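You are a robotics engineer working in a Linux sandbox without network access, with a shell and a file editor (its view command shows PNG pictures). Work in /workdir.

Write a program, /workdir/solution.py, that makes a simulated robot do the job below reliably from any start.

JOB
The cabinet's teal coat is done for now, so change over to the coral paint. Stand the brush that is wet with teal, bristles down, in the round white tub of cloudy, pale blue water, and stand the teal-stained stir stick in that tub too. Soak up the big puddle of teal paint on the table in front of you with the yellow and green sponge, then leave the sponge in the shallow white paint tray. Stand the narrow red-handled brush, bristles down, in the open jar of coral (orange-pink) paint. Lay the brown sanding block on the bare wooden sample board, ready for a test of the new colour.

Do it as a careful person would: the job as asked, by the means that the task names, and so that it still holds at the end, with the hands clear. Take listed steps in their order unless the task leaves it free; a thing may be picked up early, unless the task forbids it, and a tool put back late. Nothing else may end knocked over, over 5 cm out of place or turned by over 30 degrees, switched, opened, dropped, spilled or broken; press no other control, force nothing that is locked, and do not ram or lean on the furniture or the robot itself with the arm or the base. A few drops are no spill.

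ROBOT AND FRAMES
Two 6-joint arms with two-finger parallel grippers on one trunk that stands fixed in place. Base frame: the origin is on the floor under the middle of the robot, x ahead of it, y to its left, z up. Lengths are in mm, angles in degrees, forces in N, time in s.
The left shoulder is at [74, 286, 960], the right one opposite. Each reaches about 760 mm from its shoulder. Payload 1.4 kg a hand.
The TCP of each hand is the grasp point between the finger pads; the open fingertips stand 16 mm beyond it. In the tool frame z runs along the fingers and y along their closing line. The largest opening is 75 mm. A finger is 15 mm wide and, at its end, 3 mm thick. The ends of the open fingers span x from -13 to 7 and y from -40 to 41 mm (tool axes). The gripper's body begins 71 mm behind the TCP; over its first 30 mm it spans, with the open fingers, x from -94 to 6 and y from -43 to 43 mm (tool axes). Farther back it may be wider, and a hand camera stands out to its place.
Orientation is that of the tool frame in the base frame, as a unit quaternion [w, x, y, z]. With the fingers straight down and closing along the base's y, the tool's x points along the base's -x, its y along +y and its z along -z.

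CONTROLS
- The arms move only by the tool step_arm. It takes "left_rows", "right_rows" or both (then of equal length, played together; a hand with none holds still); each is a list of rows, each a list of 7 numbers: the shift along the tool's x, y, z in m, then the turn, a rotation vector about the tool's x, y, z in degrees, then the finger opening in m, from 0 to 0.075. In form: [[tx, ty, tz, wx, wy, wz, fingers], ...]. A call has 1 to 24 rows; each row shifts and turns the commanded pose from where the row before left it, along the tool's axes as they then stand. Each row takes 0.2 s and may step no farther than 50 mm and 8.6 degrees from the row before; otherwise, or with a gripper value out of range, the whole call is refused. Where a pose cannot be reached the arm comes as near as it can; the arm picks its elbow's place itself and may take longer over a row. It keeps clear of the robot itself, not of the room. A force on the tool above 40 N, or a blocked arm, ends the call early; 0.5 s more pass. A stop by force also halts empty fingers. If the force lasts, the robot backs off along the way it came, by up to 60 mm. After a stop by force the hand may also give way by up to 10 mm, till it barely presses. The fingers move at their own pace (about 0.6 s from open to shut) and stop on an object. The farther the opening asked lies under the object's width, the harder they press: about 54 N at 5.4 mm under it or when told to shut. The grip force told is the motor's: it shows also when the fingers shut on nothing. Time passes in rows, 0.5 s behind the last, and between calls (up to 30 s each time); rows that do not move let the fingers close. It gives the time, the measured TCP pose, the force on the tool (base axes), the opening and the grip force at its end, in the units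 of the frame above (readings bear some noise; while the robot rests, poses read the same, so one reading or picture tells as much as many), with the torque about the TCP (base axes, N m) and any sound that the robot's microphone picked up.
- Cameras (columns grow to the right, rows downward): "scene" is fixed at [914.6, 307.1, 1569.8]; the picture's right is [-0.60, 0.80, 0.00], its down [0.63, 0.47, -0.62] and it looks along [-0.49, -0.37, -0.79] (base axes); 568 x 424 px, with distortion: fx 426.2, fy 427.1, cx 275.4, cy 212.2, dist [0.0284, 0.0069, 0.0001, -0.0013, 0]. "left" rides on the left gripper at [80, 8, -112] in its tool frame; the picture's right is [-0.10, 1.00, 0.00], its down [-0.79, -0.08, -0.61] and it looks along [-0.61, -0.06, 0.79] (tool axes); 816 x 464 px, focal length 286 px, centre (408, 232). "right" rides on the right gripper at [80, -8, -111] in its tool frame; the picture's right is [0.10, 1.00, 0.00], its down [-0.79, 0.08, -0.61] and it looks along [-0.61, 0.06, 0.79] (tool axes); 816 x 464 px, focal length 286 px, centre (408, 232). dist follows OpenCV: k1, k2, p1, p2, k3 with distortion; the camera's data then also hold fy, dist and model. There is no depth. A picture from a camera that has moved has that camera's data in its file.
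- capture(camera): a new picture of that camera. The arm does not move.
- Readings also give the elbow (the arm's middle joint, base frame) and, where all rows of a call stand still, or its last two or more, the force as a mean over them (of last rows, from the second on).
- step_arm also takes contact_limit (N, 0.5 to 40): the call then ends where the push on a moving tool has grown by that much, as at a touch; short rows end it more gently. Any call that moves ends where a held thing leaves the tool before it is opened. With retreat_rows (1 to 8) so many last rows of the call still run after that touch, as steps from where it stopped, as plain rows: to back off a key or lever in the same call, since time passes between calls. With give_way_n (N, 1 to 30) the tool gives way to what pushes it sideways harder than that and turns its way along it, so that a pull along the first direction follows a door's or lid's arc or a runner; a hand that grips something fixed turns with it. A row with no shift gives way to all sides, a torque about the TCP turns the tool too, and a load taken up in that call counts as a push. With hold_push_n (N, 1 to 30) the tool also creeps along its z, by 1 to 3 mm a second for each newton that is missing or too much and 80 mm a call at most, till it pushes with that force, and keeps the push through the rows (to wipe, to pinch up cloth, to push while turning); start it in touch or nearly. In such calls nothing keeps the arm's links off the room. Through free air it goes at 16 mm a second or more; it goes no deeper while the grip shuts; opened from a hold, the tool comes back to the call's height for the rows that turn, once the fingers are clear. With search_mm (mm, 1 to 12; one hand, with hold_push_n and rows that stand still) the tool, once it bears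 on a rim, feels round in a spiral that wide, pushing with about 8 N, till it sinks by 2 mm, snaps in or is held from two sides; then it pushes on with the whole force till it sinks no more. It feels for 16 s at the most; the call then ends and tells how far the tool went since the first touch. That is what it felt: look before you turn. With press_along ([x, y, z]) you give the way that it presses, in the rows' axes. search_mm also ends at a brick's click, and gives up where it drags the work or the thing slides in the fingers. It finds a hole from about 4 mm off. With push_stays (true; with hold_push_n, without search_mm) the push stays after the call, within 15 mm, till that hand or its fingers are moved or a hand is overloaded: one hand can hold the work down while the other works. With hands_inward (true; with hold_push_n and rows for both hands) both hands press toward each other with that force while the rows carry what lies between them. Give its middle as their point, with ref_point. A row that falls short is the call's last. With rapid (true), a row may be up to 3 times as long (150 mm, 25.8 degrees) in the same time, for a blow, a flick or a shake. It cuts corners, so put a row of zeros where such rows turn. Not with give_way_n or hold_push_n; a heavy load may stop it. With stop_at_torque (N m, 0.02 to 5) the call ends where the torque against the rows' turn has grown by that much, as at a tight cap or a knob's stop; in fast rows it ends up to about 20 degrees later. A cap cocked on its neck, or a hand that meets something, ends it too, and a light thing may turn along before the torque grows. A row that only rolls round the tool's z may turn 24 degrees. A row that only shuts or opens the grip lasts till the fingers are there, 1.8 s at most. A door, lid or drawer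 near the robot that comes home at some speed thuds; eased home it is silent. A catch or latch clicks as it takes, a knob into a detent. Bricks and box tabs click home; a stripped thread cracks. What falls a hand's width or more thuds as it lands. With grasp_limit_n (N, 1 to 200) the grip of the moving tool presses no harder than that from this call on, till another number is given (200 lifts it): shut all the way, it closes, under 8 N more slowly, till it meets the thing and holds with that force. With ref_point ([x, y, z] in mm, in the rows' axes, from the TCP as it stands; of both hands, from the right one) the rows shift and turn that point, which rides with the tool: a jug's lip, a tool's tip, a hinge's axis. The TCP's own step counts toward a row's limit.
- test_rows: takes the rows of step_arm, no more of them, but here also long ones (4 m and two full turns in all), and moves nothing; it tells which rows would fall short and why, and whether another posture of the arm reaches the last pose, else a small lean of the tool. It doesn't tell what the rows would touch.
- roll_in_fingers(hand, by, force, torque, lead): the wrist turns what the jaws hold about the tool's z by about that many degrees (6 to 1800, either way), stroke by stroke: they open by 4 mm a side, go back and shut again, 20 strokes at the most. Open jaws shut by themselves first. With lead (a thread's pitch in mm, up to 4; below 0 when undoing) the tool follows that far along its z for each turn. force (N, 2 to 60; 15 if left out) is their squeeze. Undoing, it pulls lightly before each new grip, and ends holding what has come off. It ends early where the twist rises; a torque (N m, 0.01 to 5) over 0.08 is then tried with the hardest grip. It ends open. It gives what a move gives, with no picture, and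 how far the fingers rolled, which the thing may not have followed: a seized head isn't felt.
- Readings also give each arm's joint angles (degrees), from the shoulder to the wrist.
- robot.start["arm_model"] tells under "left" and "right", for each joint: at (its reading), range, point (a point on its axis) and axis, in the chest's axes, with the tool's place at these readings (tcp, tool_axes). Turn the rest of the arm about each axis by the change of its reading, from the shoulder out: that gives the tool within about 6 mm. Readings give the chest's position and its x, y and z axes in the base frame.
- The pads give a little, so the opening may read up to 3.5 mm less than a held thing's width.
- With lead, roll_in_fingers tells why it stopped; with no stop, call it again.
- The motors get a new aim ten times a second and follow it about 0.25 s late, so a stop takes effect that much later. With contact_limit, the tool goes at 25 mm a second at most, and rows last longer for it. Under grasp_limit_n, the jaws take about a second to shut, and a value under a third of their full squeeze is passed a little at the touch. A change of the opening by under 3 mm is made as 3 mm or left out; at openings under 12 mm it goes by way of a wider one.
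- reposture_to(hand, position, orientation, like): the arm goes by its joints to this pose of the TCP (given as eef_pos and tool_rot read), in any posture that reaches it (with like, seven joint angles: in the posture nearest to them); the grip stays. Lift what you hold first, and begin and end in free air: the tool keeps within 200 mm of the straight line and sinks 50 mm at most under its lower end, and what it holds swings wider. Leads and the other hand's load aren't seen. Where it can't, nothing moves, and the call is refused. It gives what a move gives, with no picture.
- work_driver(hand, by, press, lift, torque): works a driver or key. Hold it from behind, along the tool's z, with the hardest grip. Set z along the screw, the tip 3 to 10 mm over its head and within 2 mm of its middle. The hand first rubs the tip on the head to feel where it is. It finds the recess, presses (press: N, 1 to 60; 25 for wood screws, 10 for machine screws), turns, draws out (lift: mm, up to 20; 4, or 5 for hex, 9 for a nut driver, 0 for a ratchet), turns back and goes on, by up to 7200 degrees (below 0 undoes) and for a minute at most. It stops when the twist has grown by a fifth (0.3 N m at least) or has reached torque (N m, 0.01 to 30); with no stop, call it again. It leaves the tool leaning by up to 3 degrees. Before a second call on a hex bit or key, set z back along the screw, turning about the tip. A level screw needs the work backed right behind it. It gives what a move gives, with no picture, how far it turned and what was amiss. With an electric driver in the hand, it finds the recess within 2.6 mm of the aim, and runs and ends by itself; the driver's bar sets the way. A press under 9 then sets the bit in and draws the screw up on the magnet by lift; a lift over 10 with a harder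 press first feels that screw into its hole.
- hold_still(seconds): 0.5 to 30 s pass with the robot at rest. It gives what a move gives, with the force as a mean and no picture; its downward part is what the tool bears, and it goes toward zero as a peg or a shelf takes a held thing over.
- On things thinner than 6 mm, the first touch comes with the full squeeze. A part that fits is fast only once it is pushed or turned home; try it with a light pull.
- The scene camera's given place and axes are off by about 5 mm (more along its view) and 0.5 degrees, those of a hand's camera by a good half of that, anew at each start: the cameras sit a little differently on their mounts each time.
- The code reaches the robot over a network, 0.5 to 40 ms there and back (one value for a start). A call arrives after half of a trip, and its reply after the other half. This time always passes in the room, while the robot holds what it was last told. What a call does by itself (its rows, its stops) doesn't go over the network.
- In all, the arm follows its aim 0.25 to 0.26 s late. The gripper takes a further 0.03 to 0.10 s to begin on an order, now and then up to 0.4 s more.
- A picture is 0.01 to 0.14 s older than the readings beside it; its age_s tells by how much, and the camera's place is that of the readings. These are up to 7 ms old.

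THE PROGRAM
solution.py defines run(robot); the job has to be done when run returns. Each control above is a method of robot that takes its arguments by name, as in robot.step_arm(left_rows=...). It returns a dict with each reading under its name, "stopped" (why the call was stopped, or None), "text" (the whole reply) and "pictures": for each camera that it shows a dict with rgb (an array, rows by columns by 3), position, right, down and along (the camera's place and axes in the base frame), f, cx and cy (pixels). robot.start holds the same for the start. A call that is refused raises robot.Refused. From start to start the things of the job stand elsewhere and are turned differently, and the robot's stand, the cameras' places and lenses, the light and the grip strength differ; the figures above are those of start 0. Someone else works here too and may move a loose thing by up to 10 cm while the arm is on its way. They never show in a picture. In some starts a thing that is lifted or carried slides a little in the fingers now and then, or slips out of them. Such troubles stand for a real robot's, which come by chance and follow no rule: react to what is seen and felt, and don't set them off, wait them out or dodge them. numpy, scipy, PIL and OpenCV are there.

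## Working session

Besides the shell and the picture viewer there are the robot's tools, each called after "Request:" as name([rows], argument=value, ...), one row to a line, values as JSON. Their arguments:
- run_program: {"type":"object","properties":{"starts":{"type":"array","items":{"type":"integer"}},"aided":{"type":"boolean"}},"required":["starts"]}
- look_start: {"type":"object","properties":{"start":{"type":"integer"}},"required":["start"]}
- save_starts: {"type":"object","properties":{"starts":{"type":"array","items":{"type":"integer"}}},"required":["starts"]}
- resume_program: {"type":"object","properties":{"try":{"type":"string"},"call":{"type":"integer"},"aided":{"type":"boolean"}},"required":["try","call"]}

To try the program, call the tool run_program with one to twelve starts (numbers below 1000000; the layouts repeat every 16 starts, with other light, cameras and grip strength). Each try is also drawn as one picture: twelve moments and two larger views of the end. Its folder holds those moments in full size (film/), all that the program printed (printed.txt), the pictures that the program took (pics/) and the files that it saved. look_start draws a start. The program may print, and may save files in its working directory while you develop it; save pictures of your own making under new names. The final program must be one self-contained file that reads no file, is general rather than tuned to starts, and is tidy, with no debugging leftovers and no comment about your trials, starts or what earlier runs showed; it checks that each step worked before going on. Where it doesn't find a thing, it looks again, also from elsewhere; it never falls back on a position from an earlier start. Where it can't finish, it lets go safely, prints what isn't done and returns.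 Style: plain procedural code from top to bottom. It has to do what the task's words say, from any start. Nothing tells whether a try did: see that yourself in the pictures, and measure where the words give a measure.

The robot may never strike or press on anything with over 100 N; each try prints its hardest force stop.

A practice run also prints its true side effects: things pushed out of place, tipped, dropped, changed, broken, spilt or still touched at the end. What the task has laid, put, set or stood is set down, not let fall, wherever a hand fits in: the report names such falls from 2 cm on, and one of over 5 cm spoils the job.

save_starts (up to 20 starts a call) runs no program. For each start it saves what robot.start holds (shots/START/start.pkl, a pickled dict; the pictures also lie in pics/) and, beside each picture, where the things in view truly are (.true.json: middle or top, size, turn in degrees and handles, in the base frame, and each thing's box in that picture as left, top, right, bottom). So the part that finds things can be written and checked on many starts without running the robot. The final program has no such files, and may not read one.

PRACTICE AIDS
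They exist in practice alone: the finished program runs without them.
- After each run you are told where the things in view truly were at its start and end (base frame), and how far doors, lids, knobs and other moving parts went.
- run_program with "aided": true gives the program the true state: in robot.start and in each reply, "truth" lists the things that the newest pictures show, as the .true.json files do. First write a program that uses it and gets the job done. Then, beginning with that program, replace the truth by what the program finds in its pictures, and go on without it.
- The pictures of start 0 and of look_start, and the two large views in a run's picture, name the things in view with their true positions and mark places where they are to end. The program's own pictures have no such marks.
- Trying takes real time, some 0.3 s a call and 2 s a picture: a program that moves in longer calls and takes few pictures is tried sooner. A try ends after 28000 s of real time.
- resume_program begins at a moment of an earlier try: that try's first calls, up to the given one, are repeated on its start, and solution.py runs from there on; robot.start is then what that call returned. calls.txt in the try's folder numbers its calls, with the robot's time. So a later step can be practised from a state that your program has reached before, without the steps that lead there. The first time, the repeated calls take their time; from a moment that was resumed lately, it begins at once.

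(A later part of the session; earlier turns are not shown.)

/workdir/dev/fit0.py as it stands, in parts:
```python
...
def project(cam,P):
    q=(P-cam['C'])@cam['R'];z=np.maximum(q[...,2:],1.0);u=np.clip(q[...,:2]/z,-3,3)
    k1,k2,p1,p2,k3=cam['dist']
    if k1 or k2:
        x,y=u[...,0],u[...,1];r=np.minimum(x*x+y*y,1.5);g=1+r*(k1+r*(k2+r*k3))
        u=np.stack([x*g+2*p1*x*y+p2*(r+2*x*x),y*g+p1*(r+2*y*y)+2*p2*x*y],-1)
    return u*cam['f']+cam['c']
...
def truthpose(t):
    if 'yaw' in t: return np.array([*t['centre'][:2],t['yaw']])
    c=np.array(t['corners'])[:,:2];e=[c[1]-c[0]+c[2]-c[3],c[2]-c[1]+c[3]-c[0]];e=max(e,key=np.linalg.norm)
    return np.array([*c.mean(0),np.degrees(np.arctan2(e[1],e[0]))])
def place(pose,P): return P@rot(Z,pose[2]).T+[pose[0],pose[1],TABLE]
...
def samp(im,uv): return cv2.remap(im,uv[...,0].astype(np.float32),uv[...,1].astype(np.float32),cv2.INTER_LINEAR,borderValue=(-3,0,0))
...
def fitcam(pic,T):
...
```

```bash
cd /workdir; cat > dev/col.py <<'E'
src=open('dev/fit0.py').read().split("if __name__")[0];exec(src)
def truth(s):
    th={}
    for c in ('scene','right','left'):
        for t in json.load(open(f'shots/{s}/pics/000_{c}.true.json'))['things']: th[t['name']]=truthpose(t)
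    return th
def box(x0,x1,w,z): return np.array([[x,y,z] for x in np.linspace(x0,x1,6) for y in np.linspace(-w,w,4)])
parts={'handle':('wet paint brush',box(-90,-55,5,11)),'tealtip':('wet paint brush',box(93,107,12,10)),'bristle':('wet paint brush',box(69,78,10,10)),'ferrule':('wet paint brush',box(38,58,10,12)),
'stick':('used stir stick',box(-90,-25,3,4)),'sticktl':('used stir stick',box(50,90,3,4)),'green':('wax sponge',box(-35,35,20,32)),'cork':('sanding block',box(-45,45,20,30)),'board':('bare sample board',box(-70,70,35,14)),
'red':('narrow paint brush',box(-45,20,2,9)),'nbris':('narrow paint brush',box(72,105,3,8)),'paint':('coral paint jar',box(-15,15,15,60)),'water':('brush water tub',box(-20,20,20,80)),'tray':('white paint tray',box(-35,35,30,3))}
out={k:[] for k in parts};tb=[];fits={}
for s in range(76):
    st=pickle.load(open(f'shots/{s}/start.pkl','rb'));T=truth(s);pic=st['pictures']['scene']
    c,d,n,res,sd,_=fitcam(pic,T);fits[s]=(c,d,T)
    G=np.array([[x,y,720] for x in range(420,800,8) for y in range(-400,400,8)],float);im=pic['rgb'].astype('f4')
    v=samp(im,project(c,G)[None])[0];v=v[v.min(1)>0];sat=np.ptp(v,axis=1)/v.mean(1);v=v[sat<np.percentile(sat,60)];w=np.median(v,0);tb.append(w)
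    for k,(n,P) in parts.items():
        if n in T: out[k].append(np.median(samp(im,project(c,place(T[n],P))[None])[0],0)/w)
    if s<16 or s%8==0: print(s,pic['position'],d,w)
pickle.dump(fits,open('dev/scenefits.pkl','wb'))
np.set_printoptions(precision=2)
print('d rms',np.sqrt(np.mean([f[1]**2 for f in fits.values()],0)),'table',np.percentile(tb,[0,10,50,90,100],axis=0).tolist())
for k,v in out.items():
    v=np.array(v);m=v.mean(1);a=(v[:,0]-v[:,1])/m;b=((v[:,0]+v[:,1])/2-v[:,2])/m
    print(k.ljust(8),'L',np.percentile(m,[2,50,98]),'a',np.percentile(a,[2,50,98]),'b',np.percentile(b,[2,50,98]),'hue',np.percentile(np.degrees(np.arctan2(b,a*.866)),[2,50,98]).round(),'sat',np.percentile(np.hypot(b,a*.866),[2,50,98]))
E
python3 dev/col.py
```

```text
0 [ 914.6  307.1 1569.8] [ 14.9 -14.4  -0.1   1.1   0.4  -0.2] [200.3 197.4 197.2]
1 [ 992.2 -633.3 1870.4] [ -0.1 -22.3  -0.7   0.7  -0.3  -0.2] [197.4 191.  178. ]
2 [ 761.8 -665.3 1626.3] [ -7.6  -9.8 -17.4   0.6  -0.5  -0.2] [185.6 185.4 176.7]
3 [1075.  -356.3 1458.8] [ -9.8 -15.8  -6.    0.5  -0.   -0.9] [179.5 177.4 169.7]
4 [1164.2  127.7 1440. ] [  4.9 -17.9  -0.2   0.7   0.2  -0.4] [170.7 171.  167.5]
5 [ 647.8  653.2 1464.2] [-4.1 -1.  12.3  0.3 -0.2 -0.5] [204.  201.9 193.8]
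6 [1077.2 -481.2 1415.7] [  7.  -22.2  -9.2   1.3   0.3   0.1] [174.  173.5 168. ]
7 [ 809.4  425.  1624.6] [11.3 -5.1 12.1  0.4  0.3  0.3] [208.8 214.5 213.2]
8 [ 922.  -326.2 1611.7] [-12.4 -24.1  -4.1   0.7  -0.5  -0.7] [186.6 185.7 180.4]
9 [1000.2  -42.5 1616. ] [  0.9 -13.6   3.7   1.5   0.5  -0.4] [196.3 191.1 185.5]
10 [1305.1   -3.4 1404.5] [ 4.1 -5.5 -9.  -0.4  1.   0.2] [254.2 248.5 237.4]
11 [ 921.1 -612.7 1391.1] [ -2.8 -15.6 -24.9   0.8   0.7  -0.6] [198.7 197.4 191.7]
12 [ 830.2 -381.6 1622.3] [ -1.7 -26.5  -3.7   1.1  -0.4  -0.6] [209.5 201.4 192. ]
13 [ 899.7  400.2 1671.2] [  4.1 -12.1   6.6   0.4   0.4   0.3] [224.  217.7 211.1]
14 [ 773.7 -756.4 1371.9] [ -4.   -6.5 -15.2   0.6   0.1   0.2] [197.8 190.9 177.1]
15 [1154.9  226.2 1497.7] [  6.6 -12.4   2.    0.9   0.6  -0. ] [205.  198.2 191.7]
16 [1057.9  411.4 1880.2] [ 25.  -13.3   2.6   1.    1.    0.2] [207.1 204.6 205.5]
24 [ 991.3  -33.9 1629.8] [ -8.2 -16.7   3.4   0.4  -0.3  -0.4] [196.8 195.  186.7]
32 [ 545.1 -701.4 1531.5] [14.7 -6.5 -6.5  0.3  1.   0.1] [186.7 184.4 178. ]
40 [ 971.1 -708.1 1377.3] [-4.6 -6.9 -1.8  0.6 -0.2 -0.5] [203.3 200.7 192.2]
48 [ 754.4 -468.6 1642.4] [ 13.  -17.9 -20.    0.9   1.9  -0.3] [192.6 196.7 194.4]
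56 [ 792.7 -505.8 1581.1] [ -6.6 -17.2  -3.9   1.6  -0.3  -0.2] [197.2 193.4 184.8]
64 [ 844.2 -494.1 1577.2] [ 29.  -14.5 -19.8   1.4   1.8  -0.1] [207.7 211.3 209.7]
72 [1016.5 -283.8 1559. ] [ -2.3 -14.8  -1.6   0.7  -0.4  -0.3] [213.6 204.7 197.2]
d rms [ 9.37 13.64 12.2   0.79  0.61  0.4 ] table [[163.029296875, 160.525390625, 156.552734375], [179.827392578125, 176.15478515625, 168.18798828125], [196.537109375, 190.9609375, 182.99658203125], [212.0478515625, 206.945556640625, 204.260986328125], [254.15234375, 248.533203125, 241.8125]]
handle   L [0.78 0.89 0.99] a [0.08 0.1  0.12] b [0.15 0.19 0.22] hue [62. 66. 70.] sat [0.17 0.21 0.24]
tealtip  L [0.4  0.48 0.63] a [-1.13 -1.04 -0.73] b [-0.82 -0.74 -0.52] hue [-142. -140. -139.] sat [0.82 1.17 1.27]
bristle  L [0.5  0.6  0.77] a [0.16 0.2  0.24] b [0.38 0.45 0.5 ] hue [66. 68. 71.] sat [0.4  0.48 0.54]
ferrule  L [0.49 0.63 1.12] a [0.   0.02 0.04] b [0.01 0.05 0.08] hue [58. 67. 80.] sat [0.01 0.05 0.09]
stick    L [0.61 0.86 0.99] a [-0.1   0.12  0.14] b [0.25 0.31 0.34] hue [ 68.  72. 107.] sat [0.27 0.32 0.36]
sticktl  L [0.61 0.69 0.79] a [-0.61 -0.58 -0.51] b [-0.39 -0.37 -0.26] hue [-150. -144. -143.] sat [0.52 0.63 0.65]
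green    L [0.34 0.39 0.45] a [-0.58 -0.49 -0.37] b [0.12 0.16 0.19] hue [157. 159. 161.] sat [0.34 0.46 0.53]
cork     L [0.8  0.86 0.94] a [0.22 0.27 0.29] b [0.43 0.46 0.48] hue [62. 63. 67.] sat [0.47 0.52 0.54]
board    L [0.9  0.98 1.1 ] a [0.07 0.18 0.2 ] b [0.3  0.37 0.41] hue [66. 67. 79.] sat [0.31 0.4  0.44]
red      L [0.52 0.68 0.99] a [0.27 0.64 0.86] b [0.14 0.37 0.51] hue [30. 34. 35.] sat [0.27 0.67 0.91]
nbris    L [0.62 0.82 0.99] a [0.15 0.21 0.25] b [0.29 0.46 0.51] hue [65. 68. 70.] sat [0.32 0.49 0.55]
paint    L [0.74 0.92 1.06] a [0.17 0.4  0.46] b [0.24 0.39 0.44] hue [47. 49. 58.] sat [0.28 0.52 0.59]
water    L [0.93 1.03 1.31] a [-0.22 -0.21 -0.02] b [-0.11 -0.1  -0.03] hue [-154. -151. -116.] sat [0.04 0.21 0.22]
tray     L [1.03 1.14 1.23] a [-0.02  0.    0.02] b [-0.02  0.01  0.03] hue [-112.   84.  145.] sat [0.01 0.02 0.03]
```

```bash
cd /workdir; mkdir -p src; cat > src/a_base.py <<'E'
"""Change over from teal to coral paint.

Lengths are in mm and angles in degrees. A pose is a pair (position, rotation matrix).
Shape models of the things are fitted to the edges in every picture. The same fit keeps a
running estimate of the errors of the cameras and of the arms' joint readings.
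"""
import itertools

import cv2
import numpy as np
from scipy.spatial.transform import Rotation

TABLE = 720.0
X, Y, Z = np.eye(3)
SIDE = {"left": 1.0, "right": -1.0}


# ---------------------------------------------------------------- geometry

def turn(axis, degrees):
    return cv2.Rodrigues(np.asarray(axis, float) * np.radians(degrees))[0]


def turn_vector(R):
    return np.degrees(Rotation.from_matrix(R).as_rotvec())


def unit(v):
    return v / np.maximum(np.linalg.norm(v, axis=-1, keepdims=True), 1e-9)


def heading(degrees):
    return np.array([np.cos(np.radians(degrees)), np.sin(np.radians(degrees)), 0.0])


def bearing(v):
    return np.degrees(np.arctan2(v[1], v[0]))


def chain(a, b):
    return a[0] + a[1] @ b[0], a[1] @ b[1]


def inverse(a):
    return -a[1].T @ a[0], a[1].T


def carry(pose, points):
    return np.asarray(points, float) @ pose[1].T + pose[0]


def shifted(pose, by):
    return pose[0] + by, pose[1]


def nudged(pose, six):
    """The pose, shifted and turned along its own axes."""
    return chain(pose, (six[:3], turn(six[3:], 1.0)))


def lying(place, height=0.0):
    """The pose of a thing that lies flat at (x, y, yaw)."""
    return np.array([place[0], place[1], TABLE + height]), turn(Z, place[2])


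# ---------------------------------------------------------------- the arms

JOINT_LOW = np.array([-145.0, -88.0, -72.0, -88.0, -88.0, -118.0])
JOINT_HIGH = np.array([145.0, 118.0, 85.0, 88.0, 88.0, 118.0])
TOOL_AXES = np.array([[0.0, 0.0, 1.0], [0.0, 1.0, 0.0], [-1.0, 0.0, 0.0]])
WRIST_TO_TCP = np.array([44.0, 0.0, 166.3])


def arm_base(hand):
    return np.array([60.0, 300.0 * SIDE[hand], 960.0])


def arm_links(hand, q):
    """Shoulder, elbow, two wrist points and TCP, and the tool's rotation."""
    points, R = [arm_base(hand)], turn(Z, q[0])
    for pitch, link in zip((0.0, *q[1:4]), ([20, 0, 0], [0, 0, 264], [245, 0, 60], [74, 0, 0])):
        R = R @ turn(Y, pitch)
        points.append(points[-1] + R @ link)
    R = R @ turn(Z, q[4]) @ turn(X, q[5]) @ TOOL_AXES
    return np.array(points[1:] + [points[-1] + R @ WRIST_TO_TCP]), R


def forward(hand, q):
    points, R = arm_links(hand, q)
    return points[-1], R


def joints_for(hand, pose):
    """The joint angles that give this tool pose, or None beyond the arm's length."""
    wrist = pose[0] - pose[1] @ WRIST_TO_TCP - arm_base(hand)
    swing = bearing(wrist)
    R = turn(Z, -swing) @ pose[1]
    yaw = np.degrees(np.arcsin(np.clip(R[1, 2], -1, 1)))
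    pitch = bearing([R[0, 2], -R[2, 2]])
    rest = turn(Z, -yaw) @ turn(Y, -pitch) @ R @ TOOL_AXES.T
    out = np.hypot(*wrist[:2]) - 20 - 74 * np.cos(np.radians(pitch))
    up = wrist[2] + 74 * np.sin(np.radians(pitch))
    span, upper, fore = np.hypot(out, up), 264.0, 252.24
    if not upper - fore < span < upper + fore:
        return None
    shoulder = 90 - bearing([out, up]) - np.degrees(np.arccos((upper**2 + span**2 - fore**2) / (2 * upper * span)))
    elbow = 103.76 - np.degrees(np.arccos((upper**2 + fore**2 - span**2) / (2 * upper * fore)))
    return np.array([swing, shoulder, elbow, pitch - shoulder - elbow, yaw, bearing(rest[1:, 1])])


def read_joints(reply, hand):
    q, s = reply[hand + "_joint angles"], SIDE[hand]
    return np.array([-s * q[0], q[1], q[3] - 90, q[4], s * (q[5] - 90), -s * q[6]])


def read_pose(reply, hand):
    w, x, y, z = reply[hand + "_tool_rot"]
    return np.array(reply[hand + "_eef_pos"], float), Rotation.from_quat([x, y, z, w]).as_matrix()


E
cat > src/b_models.py <<'E'
# ---------------------------------------------------------------- shapes and colours of the things

WET, STICK, SPONGE, NARROW, BLOCK = "teal brush", "stir stick", "sponge", "red brush", "sanding block"
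TUB, TRAY, JAR, BOARD = "tub", "tray", "coral jar", "sample board"

# hue, its tolerance, least and greatest saturation, with the table taken as white
PALETTE = {"pine": (66, 17, 0.10, 0.40), "wood": (69, 15, 0.19, 0.75), "cork": (62, 11, 0.36, 1.1),
           "teal": (-144, 24, 0.27, 9.0), "water": (-150, 30, 0.07, 0.36), "green": (158, 24, 0.17, 9.0),
           "yellow": (82, 14, 0.45, 9.0), "red": (32, 11, 0.22, 9.0), "coral": (47, 11, 0.22, 1.1)}


def rounded(length, width, radius):
    """A rectangle with round corners, anticlockwise."""
    corners = ((1, 1), (-1, 1), (-1, -1), (1, -1))
    return np.array([np.multiply(sign, (length / 2 - radius, width / 2 - radius)) + radius * heading(a)[:2]
                     for k, sign in enumerate(corners) for a in np.linspace(90 * k, 90 * k + 90, 10)])


def circle(radius):
    return rounded(2 * radius, 2 * radius, radius)


def mirrored(*profile):
    """An outline from pairs of (place along the thing, half width), anticlockwise."""
    half = np.array(profile, float)
    return np.vstack([half * [1, -1], half[::-1]])


# length, width, height; x runs toward the bristles or the painted end
SIZE = {WET: (228, 42, 14), STICK: (200, 18, 4), NARROW: (228, 22, 11), SPONGE: (90, 60, 32), BLOCK: (110, 62, 30),
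        BOARD: (180, 100, 14), TRAY: (135, 120, 20), TUB: (113, 113, 100), JAR: (78, 78, 68)}
# colour, outline, and the heights of its edge where the flank faces the camera and where it faces away
PIECES = {
    WET: [("pine", mirrored((-114, 1), (-111, 5), (-105, 8.5), (-95, 11.5), (-80, 13.2), (-70, 13.5), (-50, 12),
                            (-30, 9.5), (-15, 8), (-5, 8.5), (2, 11.5), (8, 16), (14, 18), (32, 18)), 5, 10),
          ("wood", mirrored((64, 18), (85, 19.5)), 5, 9), ("teal", mirrored((85, 19.5), (113, 21)), 5, 9)],
    NARROW: [("red", mirrored((-114, 1), (-111, 4.5), (-100, 7.5), (-80, 9.2), (-70, 9.2), (-50, 8), (-30, 7),
                              (-15, 7.3), (0, 8.6), (31, 9)), 4, 8),
             ("wood", mirrored((64, 9), (113, 11)), 4, 7)],
    STICK: [("wood", mirrored((-100, 9), (40, 9)), 1, 4), ("teal", mirrored((40, 9), (100, 9)), 1, 4)],
    SPONGE: [("green", rounded(90, 60, 6), None, 31), ("yellow", rounded(90, 60, 6), 1, None)],
    BLOCK: [("cork", rounded(110, 62, 3), 1, 30)],
    BOARD: [("wood", rounded(180, 100, 1), 1, 14)],
    TRAY: [("white", rounded(135, 120, 11), 19, 20)],
    TUB: [("rim", circle(56.5), 100, 100), ("water", circle(51), None, 65)],
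    JAR: [("coral", circle(35), None, 68), ("coral", circle(38), 3, None)]}
THINGS = list(SIZE)
YAW_RANGE = {WET: 360, STICK: 360, NARROW: 360, SPONGE: 180, BLOCK: 180, BOARD: 180, TRAY: 180, TUB: 1, JAR: 1}


def outline_samples(name):
    """Points round each piece: place, outward normal, the two heights, and colour."""
    rows, colours = [], []
    for colour, outline, near, far in PIECES[name]:
        loop = np.vstack([outline, outline[:1]])
        way = np.r_[0, np.cumsum(np.linalg.norm(np.diff(loop, axis=0), axis=1))]
        at = np.arange(2.5, way[-1] - 1, 4.5)
        before, point, after = (np.c_[np.interp(at + d, way, loop[:, 0]), np.interp(at + d, way, loop[:, 1])]
                                for d in (-1, 0, 1))
        for p, t in zip(point, unit(after - before)):
            joint = len(PIECES[name]) > 1 and YAW_RANGE[name] == 360 and abs(t[1]) > 0.9 and abs(p[0]) < 95
            heights = (far, far) if joint else (near, far)
            rows.append([*p, t[1], -t[0], *(np.nan if h is None else h for h in heights)])
            colours.append(colour)
    return np.array(rows), np.array(colours)


OUTLINES = {name: outline_samples(name) for name in THINGS}


E
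cat > src/c_vision.py <<'E'
# ---------------------------------------------------------------- pictures

def given_camera(picture):
    axes = np.array([picture["right"], picture["down"], picture["along"]], float).T
    return np.array(picture["position"], float), Rotation.from_matrix(axes).as_matrix()


def project(view, camera, points):
    local = (points - camera[0]) @ camera[1]
    u = np.clip(local[..., :2] / np.maximum(local[..., 2:], 1e-3), -3, 3)
    if view["dist"].any():
        k1, k2, p1, p2, k3 = view["dist"]
        x, y = u[..., 0], u[..., 1]
        r = np.minimum(x * x + y * y, 1.2)
        gain = 1 + r * (k1 + r * (k2 + r * k3))
        u = np.stack([x * gain + 2 * p1 * x * y + p2 * (r + 2 * x * x),
                      y * gain + p1 * (r + 2 * y * y) + 2 * p2 * x * y], -1)
    return u * view["focal"] + view["centre"]


def sample(image, pixels):
    """The image's values at these pixels, zero outside it."""
    grid = pixels.reshape(-1, pixels.shape[-2], 2).astype(np.float32)
    return cv2.remap(image, grid, None, cv2.INTER_LINEAR).reshape(pixels.shape[:-1] + image.shape[2:])


def table_grid(xs, ys, height=0.0):
    return np.dstack([*np.meshgrid(xs, ys), np.full((len(ys), len(xs)), TABLE + height)])


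def ramp(value, at, width):
    return np.clip((value - at) / width + 0.5, 0, 1)


def prepare(picture, camera):
    """Balances the picture on the grey table and works out its colour maps."""
    view = {"focal": np.array([picture["f"], picture.get("fy", picture["f"])]),
            "centre": np.array([picture["cx"], picture["cy"]]) - 0.5,
            "dist": np.array(picture.get("dist", np.zeros(5)), float)}
    rgb = cv2.GaussianBlur(np.asarray(picture["rgb"], np.float32), (0, 0), 0.7)
    grey = sample(rgb, project(view, camera, table_grid(np.arange(340, 860, 7), np.arange(-460, 460, 7))))
    grey = grey[grey.min(-1) > 90]
    if len(grey) < 100:
        grey = rgb[rgb.min(-1) >= np.median(rgb.min(-1))]
    white = np.ones(3)
    for limit in (0.25, 0.12, 0.06):
        tint = np.ptp(grey / white, axis=1) / (grey / white).mean(1)
        white = np.median(grey[tint <= max(limit, np.percentile(tint, 20))], axis=0)
    r, g, b = cv2.split(rgb / white.astype(np.float32))
    light = (r + g + b) / 3
    view["levels"] = np.dstack([light, 0.866 * (r - g), (r + g) / 2 - b])
    hue = np.degrees(np.arctan2(view["levels"][..., 2], view["levels"][..., 1]))
    strength = np.hypot(view["levels"][..., 1], view["levels"][..., 2]) / (light + 0.02)
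    for colour, (middle, tolerance, least, most) in PALETTE.items():
        off = np.abs((hue - middle + 180) % 360 - 180)
        view[colour] = (ramp(-off, -tolerance, 8) * ramp(strength, least, 0.06) * ramp(-strength, -most, 0.1)
                        * ramp(light, 0.16, 0.08))
    view["grey"] = ramp(-strength, -0.11, 0.06)
    view["robot"] = cv2.dilate(((light < 0.47) & (strength < 0.2)).astype(np.uint8), np.ones((3, 3)))
    view["open"] = 1 - view["robot"].astype(np.float32)
    if "dist" in picture or light.shape[1] < 1.5 * light.shape[0]:
        view["open"][:] = light > 0.3
    return view


# ---------------------------------------------------------------- coarse search

CELL = 3.0
TEMPLATES = {}


def layers(name):
    """What a thing looks like from above: colour map, height, weight, outline, band, and rim around it."""
    if name == TRAY:
        return [("bright", 20, 1.0, rounded(135, 120, 11), 6, 1), ("grey", 10, 0.4, rounded(135, 120, 11), 99, None)]
    if name == TUB:
        return [("edge", 100, 0.8, circle(58), 5, 4), ("water", 72, 0.6, circle(48), 99, 12),
                ("grey", 100, 0.2, circle(56), 8, None)]
    if name == JAR:
        return [("coral", 62, 1.0, circle(35), 99, 14), ("coral", 30, 0.5, circle(38), 99, 22)]
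    if name == SPONGE:
        return [("green", 29, 1.0, rounded(90, 60, 6), 99, 3)]
    rim = 2 + SIZE[name][2] / 3
    found = [(colour, (near + far) / 2, 1.0 if k else 2.0, outline, 99, rim)
             for k, (colour, outline, near, far) in enumerate(PIECES[name])]
    if name in (WET, NARROW):
        found.append(("grey", 9, 0.5, mirrored((36, 6), (60, 6)), 99, None))
    return found


def templates(name):
    """One stack of correlation kernels for each yaw."""
    if name not in TEMPLATES:
        half = int(np.hypot(*SIZE[name][:2]) / 2 + 30)
        kernels, total = [], sum(layer[2] for layer in layers(name))
        for _, _, weight, outline, band, rim in layers(name):
            mask = cv2.fillPoly(np.zeros((2 * half + 1,) * 2, np.uint8), [np.int32(np.round(outline + half))], 1)
            inside = (mask > 0) & (cv2.distanceTransform(mask, cv2.DIST_L2, 5) <= band)
            kernel = inside / inside.sum()
            if rim is not None:
                away = cv2.distanceTransform(1 - mask, cv2.DIST_L2, 5)
                around = (away > rim) & (away <= rim + 7)
                kernel = kernel - around / around.sum()
            kernels.append(cv2.blur(np.float32(kernel * weight / total * CELL**2), (3, 3)))
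        cells = int(half / CELL)
        TEMPLATES[name] = []
        for yaw in np.arange(0, YAW_RANGE[name], 4.0 if YAW_RANGE[name] == 360 else 7.5):
            R = turn(Z, yaw)[:2, :2] / CELL
            move = np.c_[R, cells - R @ [half, half]]
            TEMPLATES[name].append((yaw, cv2.warpAffine(np.dstack(kernels), move, (2 * cells + 1,) * 2)))
    return TEMPLATES[name]


def from_above(view, camera, colour, grid):
    pixels = project(view, camera, grid)
    if colour not in ("bright", "edge"):
        return sample(view[colour], pixels)
    light = np.log(sample(view["levels"], pixels)[..., 0] + 0.05)
    usable = cv2.erode(sample(view["open"], pixels), np.ones((3, 3)))
    if colour == "edge":
        return np.minimum(cv2.morphologyEx(light, cv2.MORPH_GRADIENT, np.ones((3, 3))) / 0.2, 1) * usable
    return np.clip((light - cv2.medianBlur(cv2.GaussianBlur(light, (0, 0), 2.5), 5)) / 0.12, -0.6, 0.6) * usable


def candidates(view, camera, name, region, height=0.0, count=3):
    """The best places (score, (x, y, yaw)) for a thing within the region (x0, x1, y0, y1)."""
    stacks = templates(name)
    margin = stacks[0][1].shape[0] // 2 * CELL
    xs, ys = (np.arange(low - margin, high + margin + CELL, CELL) for low, high in (region[:2], region[2:]))
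    maps = np.dstack([from_above(view, camera, layer[0], table_grid(xs, ys, height + layer[1])) for layer in layers(name)])
    scores = np.array([cv2.matchTemplate(np.float32(maps), stack, cv2.TM_CCORR) for _, stack in stacks])
    best, found = scores.max(0), []
    for _ in range(count):
        row, column = np.unravel_index(best.argmax(), best.shape)
        yaw = stacks[scores[:, row, column].argmax()][0]
        found.append((best[row, column], np.array([region[0] + column * CELL, region[2] + row * CELL, yaw])))
        best[max(row - 8, 0):row + 9, max(column - 8, 0):column + 9] = -9
    return found


# ---------------------------------------------------------------- fitting shapes to edges

def silhouette(name, pose, camera):
    """A thing's visible edge points and their normals in its own frame, and their colours."""
    rows, colours = OUTLINES[name]
    eye = pose[1].T @ (camera[0] - pose[0])
    facing = (unit(eye[:2] - rows[:, :2]) * rows[:, 2:4]).sum(1)
    heights = np.where((facing > 0) == (eye[2] > 0), rows[:, 4], rows[:, 5])
    keep = np.isfinite(heights)
    if name in (TUB, JAR):
        keep &= (np.abs(facing) > 0.4) | (colours == "rim")
    return np.c_[rows[:, :2], heights][keep], np.c_[rows[:, 2:4], np.zeros(len(rows))][keep], colours[keep]


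def hidden(points, camera, poses, name):
    """Which points lie behind one of the other things."""
    covered = np.zeros(len(points), bool)
    for other, pose in poses.items():
        if other != name and other not in (STICK, WET, NARROW):
            length, width, height = SIZE[other]
            local, eye = carry(inverse(pose), points), carry(inverse(pose), camera[0])
            for level in np.linspace(0.25, 1, 4) * height:
                share = (level - local[:, 2]) / (eye[2] - local[:, 2] + 1e-6)
                cut = (local + share[:, None] * (eye - local))[:, :2] / [length / 2 + 2, width / 2 + 2]
                within = np.linalg.norm(cut, ord=2 if YAW_RANGE[other] == 1 else np.inf, axis=1) < 1
                covered |= within & (share > 0) & (share < 1) & (other != TRAY or level == 0)
    return covered


def find_edges(view, camera, name, poses, reach):
    """Searches across a thing's outline for its edges.

    Gives the points (own frame), their normals in the picture, where along these the edges
    lie, which edges were found, and which points are in plain view."""
    pose = poses[name]
    points, normals, colours = silhouette(name, pose, camera)
    pixels, along, outward = (project(view, camera, carry(pose, p))
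                              for p in (points, points + np.cross(Z, normals), points + normals))
    across = unit((along - pixels)[:, ::-1] * [1, -1])
    across *= np.sign(((outward - pixels) * across).sum(1))[:, None]
    steps = np.arange(-reach - 1.5, reach + 1.6, 0.5)
    line = pixels[:, None] + steps[None, :, None] * across[:, None]
    levels = sample(view["levels"], line)
    tint = np.array([heading(PALETTE[c][0])[:2] if c in PALETTE else (0, 0) for c in colours])
    plain = np.isin(colours, ("white", "rim"))
    signal = np.where(plain[:, None], levels[..., 0], (levels[..., 1:] * tint[:, None]).sum(-1))
    drop = signal[:, :-4] - signal[:, 4:]
    drop[colours == "rim"] = np.abs(drop[colours == "rim"])
    for colour in set(colours) & set(PALETTE):
        drop[colours == colour] *= 0.3 + 0.7 * sample(view[colour], line[colours == colour])[:, :-4]
    clear = sample(view["open"], line) > 0.99
    drop *= clear[:, :-4] & clear[:, 4:]
    peak = (np.minimum(drop, 0.1 + 0.3 * drop) * np.exp(-0.7 * (steps[2:-2] / (reach + 0.5))**2)).argmax(1)
    k, i = np.clip(peak, 1, drop.shape[1] - 2), np.arange(len(points))
    bend = np.minimum(drop[i, k - 1] - 2 * drop[i, k] + drop[i, k + 1], -1e-6)
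    offset = steps[k + 2] + np.clip(0.25 * (drop[i, k - 1] - drop[i, k + 1]) / bend, -0.75, 0.75)
    middle = len(steps) // 2
    visible = clear[:, middle - 3] & clear[:, middle + 3] & ~hidden(carry(pose, points), camera, poses, name)
    found = visible & (peak == k) & (drop[i, k] > np.where(colours == "water", 0.025, 0.035))
    return points, across, (pixels * across).sum(1) + offset, found, visible


def agreement(view, camera, name, poses):
    """The share of the visible outline that lies on edges, and the share of it that is visible."""
    distance = np.linalg.norm(poses[name][0] - camera[0])
    slack = max(1.3, 1.8 * view["focal"][0] / distance)
    points, across, edges, found, visible = find_edges(view, camera, name, poses, np.ceil(slack) + 2)
    off = np.abs(edges - (project(view, camera, carry(poses[name], points)) * across).sum(1))
    return (found & (off < slack)).sum() / max(visible.sum(), 12), visible.mean()


def fit(view, arrange, names, mean, spread, free, reaches, start=None):
    """Fits parameters with a Gaussian prior to the edges of the named things.

    arrange(parameters) gives the camera and the poses of the things; only the parameters
    listed in free act on them. Gives the new mean and covariance."""
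    now, result = np.array(mean if start is None else start, float), spread
    for reach in reaches:
        camera, poses = arrange(now)
        edges = [find_edges(view, camera, name, poses, reach) for name in names]
        across, target, found = (np.concatenate([e[k] for e in edges]) for k in (1, 2, 3))

        def predicted(parameters):
            eye, placed = arrange(parameters)
            points = np.vstack([carry(placed[name], e[0]) for name, e in zip(names, edges)])
            return (project(view, eye, points) * across).sum(1)

        here, slope = predicted(now), np.zeros((len(target), len(now)))
        for k in free:
            slope[:, k] = (predicted(now + 0.01 * (np.arange(len(now)) == k)) - here) / 0.01
        residual, step = target - here + slope @ (now - mean), now - mean
        for softness in (2.0, 1.0, 0.7, 0.7):
            weight = found / (1 + ((residual - slope @ step) / (softness * max(reach / 3, 1)))**2) / 2.0**2
            result = np.linalg.solve(np.eye(len(now)) + spread @ (slope.T * weight) @ slope, spread)
            step = result @ (slope.T @ (weight * residual))
        now = mean + step
    return now, (result + result.T) / 2


def fit_lying(view, camera, name, place, others, height=0.0):
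    """Fits one lying thing, starting at the place. Gives agreement, visible share and place."""
    def arrange(at):
        return camera, {**others, name: lying(at, height)}

    scale = view["focal"][0] / np.linalg.norm(lying(place)[0] - camera[0])
    reaches = [max(2, round(mm * scale)) for mm in (11, 7, 4, 2)]
    place, _ = fit(view, arrange, [name], place, np.diag([100.0, 100.0, 36.0 * (YAW_RANGE[name] > 1)]), range(3), reaches)
    return *agreement(view, camera, name, arrange(place)[1]), place


E
cat > dev/lib.py <<'E'
import pickle,json,time,sys,glob,os
for f in ('a_base','b_models','c_vision'): exec(open(f'/workdir/src/{f}.py').read())
np.set_printoptions(precision=1,suppress=True,linewidth=170)
TN={'wet paint brush':WET,'used stir stick':STICK,'wax sponge':SPONGE,'narrow paint brush':NARROW,'sanding block':BLOCK,'brush water tub':TUB,'white paint tray':TRAY,'coral paint jar':JAR,'bare sample board':BOARD}
def tplace(t):
    if 'yaw' in t: return np.array([*t['centre'][:2],t['yaw']])
    c=np.array(t['corners'])[:,:2];e=[c[1]-c[0]+c[2]-c[3],c[2]-c[1]+c[3]-c[0]];e=max(e,key=np.linalg.norm)
    return np.array([*c.mean(0),bearing(e)])
def tdict(things): return {TN[t['name']]:tplace(t) for t in things if t['name'] in TN}
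def truth(s):
    th={}
    for c in ('scene','right','left'): th.update(tdict(json.load(open(f'/workdir/shots/{s}/pics/000_{c}.true.json'))['things']))
    return th
def start(s): return pickle.load(open(f'/workdir/shots/{s}/start.pkl','rb'))
def perr(n,a,b):
    d=a-b;r=YAW_RANGE[n];d[2]=0 if r==1 else (d[2]+r/2)%r-r/2;return d
def draw(pic,view,camera,poses,sc=2,names=None):
    im=cv2.resize(pic['rgb'][:,:,::-1],None,fx=sc,fy=sc,interpolation=cv2.INTER_CUBIC)
    for n in names or poses:
        P,ac,ed,found,vis=find_edges(view,camera,n,poses,3);u=project(view,camera,carry(poses[n],P));off=np.abs(ed-(u*ac).sum(1))
        for v,f,s,o in zip(u,found,vis,off): cv2.circle(im,tuple(((v+.5)*sc-.5).round().astype(int)),1,(0,200,0) if f and o<1.5 else (0,0,255) if s else (255,0,0),-1)
    return im
E
cat > dev/t_scene.py <<'E'
exec(open('/workdir/dev/lib.py').read())
res={n:[] for n in THINGS};t0=time.time()
for s in range(int(sys.argv[1]),int(sys.argv[2])):
    pic=start(s)['pictures']['scene'];T=truth(s);cam=given_camera(pic);v=prepare(pic,cam)
    for n in THINGS:
        cs=candidates(v,cam,n,(230,880,-560,500));fs=[(c[0],*fit_lying(v,cam,n,c[1],{})) for c in cs]
        good=[f for f in fs if np.hypot(*perr(n,f[3],T[n])[:2])<25 and abs(perr(n,f[3],T[n])[2])<8];bad=[f for f in fs if np.hypot(*perr(n,f[3],T[n])[:2])>=25 or abs(perr(n,f[3],T[n])[2])>=8]
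        g=max(good,key=lambda f:f[0]+f[1]) if good else (0,0,0,T[n]);b=max(bad,key=lambda f:f[0]+f[1]) if bad else (0,0,0,T[n])
        res[n].append([g[0],g[1],b[0],b[1]])
        if g[0]+g[1]<b[0]+b[1]+0.25: print(s,n,'good %.2f %.2f vis %.2f'%g[:3],'bad %.2f %.2f vis %.2f'%b[:3],b[3],T[n])
print(time.time()-t0);np.set_printoptions(precision=2)
for n,r in res.items(): r=np.array(r);print(n.ljust(14),'good min',r[:,:2].min(0),'med',np.median(r[:,:2],0),'bad max',r[:,2:].max(0),'med',np.median(r[:,2:],0))
E
export OMP_NUM_THREADS=1; python3 dev/t_scene.py 0 24
```

```text
1 tray good 0.78 0.52 vis 1.00 bad 0.56 0.53 vis 0.98 [ 405.4 -428.4   89.7] [ 668. -255.   89.]
2 tray good 0.61 0.46 vis 0.98 bad 0.59 0.46 vis 0.93 [ 459.9 -438.8   -0.1] [ 731. -267.  -86.]
3 tray good 0.77 0.50 vis 1.00 bad 0.58 0.54 vis 1.00 [ 700.6 -249.6    0.8] [ 670. -240.  -90.]
4 coral jar good 0.82 0.53 vis 1.00 bad 0.64 0.50 vis 1.00 [497.2  93.9   0. ] [535.  92.  78.]
5 tray good 0.67 0.66 vis 1.00 bad 0.60 0.52 vis 1.00 [ 472.3 -392.2   90.8] [ 734. -263.   94.]
6 sanding block good 0.94 0.51 vis 1.00 bad 0.69 0.59 vis 1.00 [481.1 325.3 119.9] [489. 298. -65.]
8 tray good 0.78 0.52 vis 1.00 bad 0.56 0.58 vis 1.00 [ 695.6 -242.6    0.7] [ 670. -240.  -90.]
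10 sample board good 0.00 0.00 vis 0.00 bad 0.54 0.31 vis 1.00 [579.7 331.7   3.7] [773. 225. -13.]
10 coral jar good 0.45 0.76 vis 1.00 bad 0.52 0.50 vis 1.00 [652.1  36.8   0. ] [681.  23.  89.]
14 tray good 0.66 0.50 vis 1.00 bad 0.60 0.43 vis 0.90 [ 422.6 -442.1   -0.5] [ 670. -240.  -90.]
15 tray good 0.80 0.51 vis 1.00 bad 0.51 0.63 vis 1.00 [ 423.7 -363.1   89.1] [ 676. -213.    2.]
17 tray good 0.00 0.00 vis 0.00 bad 0.67 0.28 vis 0.96 [ 669.2 -264.6    1.2] [ 668. -255.   89.]
18 tray good 0.00 0.00 vis 0.00 bad 0.63 0.54 vis 1.00 [ 450.4 -443.4   89.6] [ 731. -267.  -86.]
19 tray good 0.67 0.48 vis 0.98 bad 0.54 0.57 vis 0.98 [ 648.7 -249.4   -0.3] [ 670. -240.  -90.]
20 tray good 0.64 0.51 vis 1.00 bad 0.60 0.60 vis 1.00 [ 414.  -369.7   90. ] [ 678. -175.   90.]
21 tray good 0.61 0.46 vis 0.95 bad 0.51 0.34 vis 1.00 [ 468.2 -445.    -0.1] [ 734. -263.   94.]
83.55505609512329
teal brush     good min [0.82 0.84] med [0.88 0.91] bad max [0.48 0.41] med [0.46 0.36]
stir stick     good min [0.5  0.62] med [0.66 0.8 ] bad max [0.51 0.6 ] med [0.43 0.5 ]
red brush      good min [0.74 0.78] med [0.93 0.99] bad max [0.71 0.73] med [0.66 0.66]
sponge         good min [0.92 0.61] med [0.96 0.89] bad max [0.52 0.6 ] med [0.49 0.44]
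sanding block  good min [0.73 0.49] med [0.97 0.72] bad max [0.69 0.61] med [0.6  0.39]
sample board   good min [0. 0.] med [0.96 0.99] bad max [0.7  0.68] med [0.66 0.54]
tray           good min [0. 0.] med [0.75 0.51] bad max [0.67 0.63] med [0.55 0.44]
tub            good min [0.46 0.63] med [0.63 0.9 ] bad max [0.34 0.38] med [0.29 0.26]
coral jar      good min [0.45 0.51] med [0.79 0.89] bad max [0.67 0.5 ] med [0.48 0.3 ]
```

```bash
cd /workdir; cat > dev/t_fing.py <<'E'
exec(open('/workdir/dev/lib.py').read())
# mean ray of finger edges in the tool frame
for h in SIDE:
    acc=[];mounts=[]
    for s in range(76):
        st=start(s);pic=st['pictures'][h];m=chain(inverse(read_pose(st,h)),given_camera(pic));mounts.append(np.r_[m[0],turn_vector(m[1])])
        g=pic['rgb'].astype('f4').mean(2);acc.append(g)
    mounts=np.array(mounts);print(h,mounts.mean(0),mounts.std(0).round(2).tolist())
    a=np.array(acc);cv2.imwrite(f'/workdir/dev/mean_{h}.png',cv2.resize(np.hstack([np.median(a,0)[150:400,160:660],a[:,150:400,160:660].std(0)*4]).clip(0,255).astype('u1'),None,fx=1.6,fy=1.6))
cv2.imwrite('/workdir/dev/v.png',np.vstack([cv2.imread(f'/workdir/dev/mean_{h}.png') for h in SIDE]))
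E
python3 dev/t_fing.py
```

```text
left [  80.1    7.8 -111.9  -28.4  -31.4   91.7] [0.49, 0.45, 0.22, 0.06, 0.06, 0.07]
right [  80.1   -7.8 -111.8  -30.6  -27.7   81.1] [0.83, 0.89, 0.18, 0.07, 0.08, 0.06]
```

View /workdir/dev/v.png

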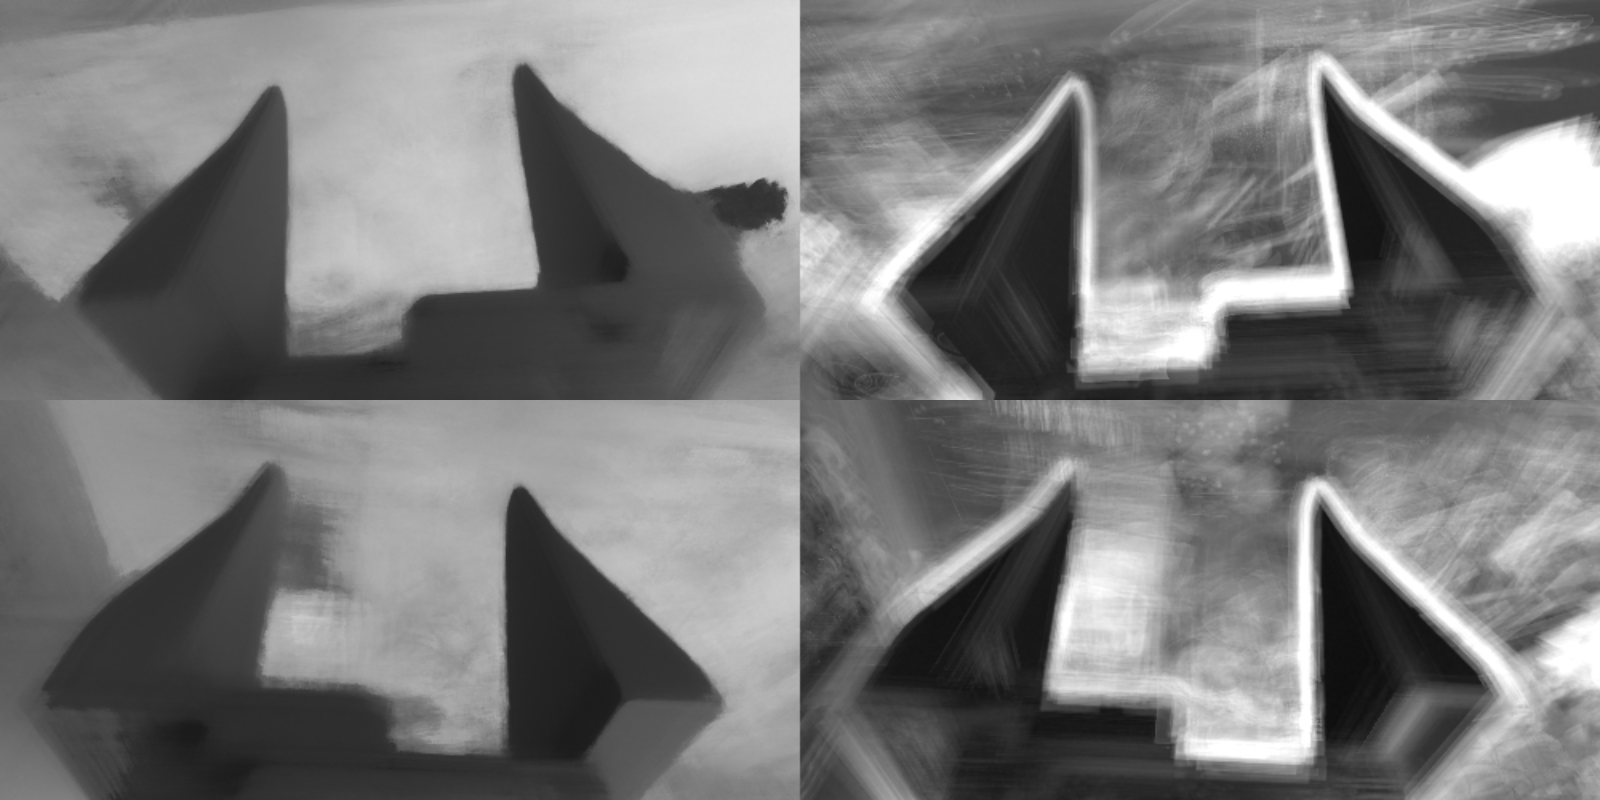

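```bash
cd /workdir; cat > dev/t_fing.py <<'E'
exec(open('/workdir/dev/lib.py').read())
for h in SIDE:
    acc=[];mounts=[]
    for s in range(76):
        st=start(s);pic=st['pictures'][h];m=chain(inverse(read_pose(st,h)),given_camera(pic));mounts.append(np.r_[m[0],turn_vector(m[1])])
        g=pic['rgb'].astype('f4');acc.append((g.mean(2)<100)&(np.ptp(g,axis=2)<18))
    m=np.mean(mounts,0);C,R=m[:3],turn(m[3:],1);a=cv2.GaussianBlur(np.mean(acc,0).astype('f4'),(0,0),.7)
    def ray(u,v): return R@[(u-407.5)/286.5,(v-231.5)/286.5,1]
    for side,(x0,x1) in ((-1,(215,400)),(1,(420,600))):
        sub=a[150:330,x0:x1]>0.55;ys,xs=np.nonzero(sub);tipv=ys.min()+150;tipu=xs[ys==ys.min()].mean()+x0
        d=ray(tipu,tipv-.5);print(h,side,'tip px',tipu,tipv,'at z=16',C+d*(16-C[2])/d[2],'at y=39',C+d*(side*39-C[1])/d[1])
        for v in (tipv+4,tipv+10,tipv+25,tipv+45,tipv+70,tipv+100):
            row=a[v];k=int(tipu) 
            k=int(tipu+side*(v-tipv)*0.3)
            l=k
            while row[l]>0.55:l-=1
            r=k
            while row[r]>0.55:r+=1
            l+=.5;r-=.5
            inner,outer=(r,l) if side<0 else (l,r)
            d=ray(inner,v);e=ray(outer,v);print('   inner',C+d*(side*37.5-C[1])/d[1],'outer',C+e*(4-C[0])/e[0],' inner at x=4',C+d*(4-C[0])/d[0])
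E
python3 dev/t_fing.py
```

```text
left -1 tip px 332.0 204 at z=16 [  3.9 -39.5  16. ] at y=39 [  4.6 -39.   14.7]
   inner [  3.3 -37.5  12.3] outer [  4.  -42.   11.9]  inner at x=4 [  4.  -37.1  11.2]
   inner [ -0.6 -37.5  12.5] outer [  4.  -43.3   6.6]  inner at x=4 [  4.  -34.9   5.4]
   inner [ -7.8 -37.5   8.9] outer [  4.  -45.6  -5.5]  inner at x=4 [  4.  -31.4  -7.3]
   inner [-14.4 -37.5   0.4] outer [  4.  -50.6 -19.1]  inner at x=4 [  4.  -28.7 -21.5]
   inner [-22.4 -37.5  -9.8] outer [  4.  -56.4 -33.3]  inner at x=4 [  4.  -25.8 -36.1]
   inner [-30.3 -37.5 -22.5] outer [  4.  -62.3 -47.3]  inner at x=4 [  4.  -23.4 -50.2]
left 1 tip px 486.5 192 at z=16 [ 3.3 40.7 16. ] at y=39 [ 7.3 39.   9.3]
   inner [ 4.3 37.5 10.4] outer [ 4.  42.3 10.1]  inner at x=4 [ 4.  37.6 10.9]
   inner [ 0.1 37.5 11.6] outer [ 4.  43.3  4.4]  inner at x=4 [ 4.  36.   5.5]
   inner [-6.2 37.5  7.3] outer [ 4.  45.8 -8.4]  inner at x=4 [ 4.  34.  -6.8]
   inner [-13.5  37.5   0.2] outer [  4.   51.5 -23.1]  inner at x=4 [  4.   31.9 -20.8]
   inner [-20.1  37.5 -11. ] outer [  4.   57.8 -38. ]  inner at x=4 [  4.   30.4 -35.3]
   inner [-27.1  37.5 -23.8] outer [  4.   67.7 -52.5]  inner at x=4 [  4.   28.9 -49.3]
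right -1 tip px 328.0 191 at z=16 [  3.9 -40.9  16. ] at y=39 [  8.4 -39.    8.5]
   inner [  3.6 -37.5  12.5] outer [  4.  -42.1  11.2]  inner at x=4 [  4.  -37.4  11.9]
   inner [ -2.  -37.5  16. ] outer [  4.  -43.1   5.4]  inner at x=4 [  4.  -35.3   6.6]
   inner [ -8.5 -37.5  11.6] outer [  4.  -45.6  -7.6]  inner at x=4 [  4.  -33.3  -5.8]
   inner [-16.1 -37.5   4.2] outer [  4.  -51.4 -22.4]  inner at x=4 [  4.  -31.3 -20. ]
   inner [-24.5 -37.5  -5.7] outer [  4.  -58.  -37.5]  inner at x=4 [  4.  -29.4 -34.6]
   inner [-29.9 -37.5 -20.7] outer [  4.  -93.5 -54.2]  inner at x=4 [  4.  -28.4 -48.8]
right 1 tip px 484.5 205 at z=16 [ 3.4 40.4 16. ] at y=39 [ 5.6 39.  12.4]
   inner [ 2.1 37.5 13.4] outer [ 4.  42.3 11.1]  inner at x=4 [ 4.  36.4 10.3]
   inner [-2.  37.5 13.7] outer [ 4.  43.1  5.8]  inner at x=4 [ 4.  34.2  4.6]
   inner [-8.1 37.5  8.6] outer [ 4.  45.9 -6.1]  inner at x=4 [ 4.  31.3 -7.9]
   inner [-14.7  37.5   0.1] outer [  4.   50.4 -19.6]  inner at x=4 [  4.   28.6 -22. ]
   inner [-22.7  37.5 -10.1] outer [  4.   56.2 -33.7]  inner at x=4 [  4.   25.7 -36.5]
   inner [-31.8  37.5 -21.8] outer [  4.   61.8 -47.6]  inner at x=4 [  4.   23.  -50.6]
```

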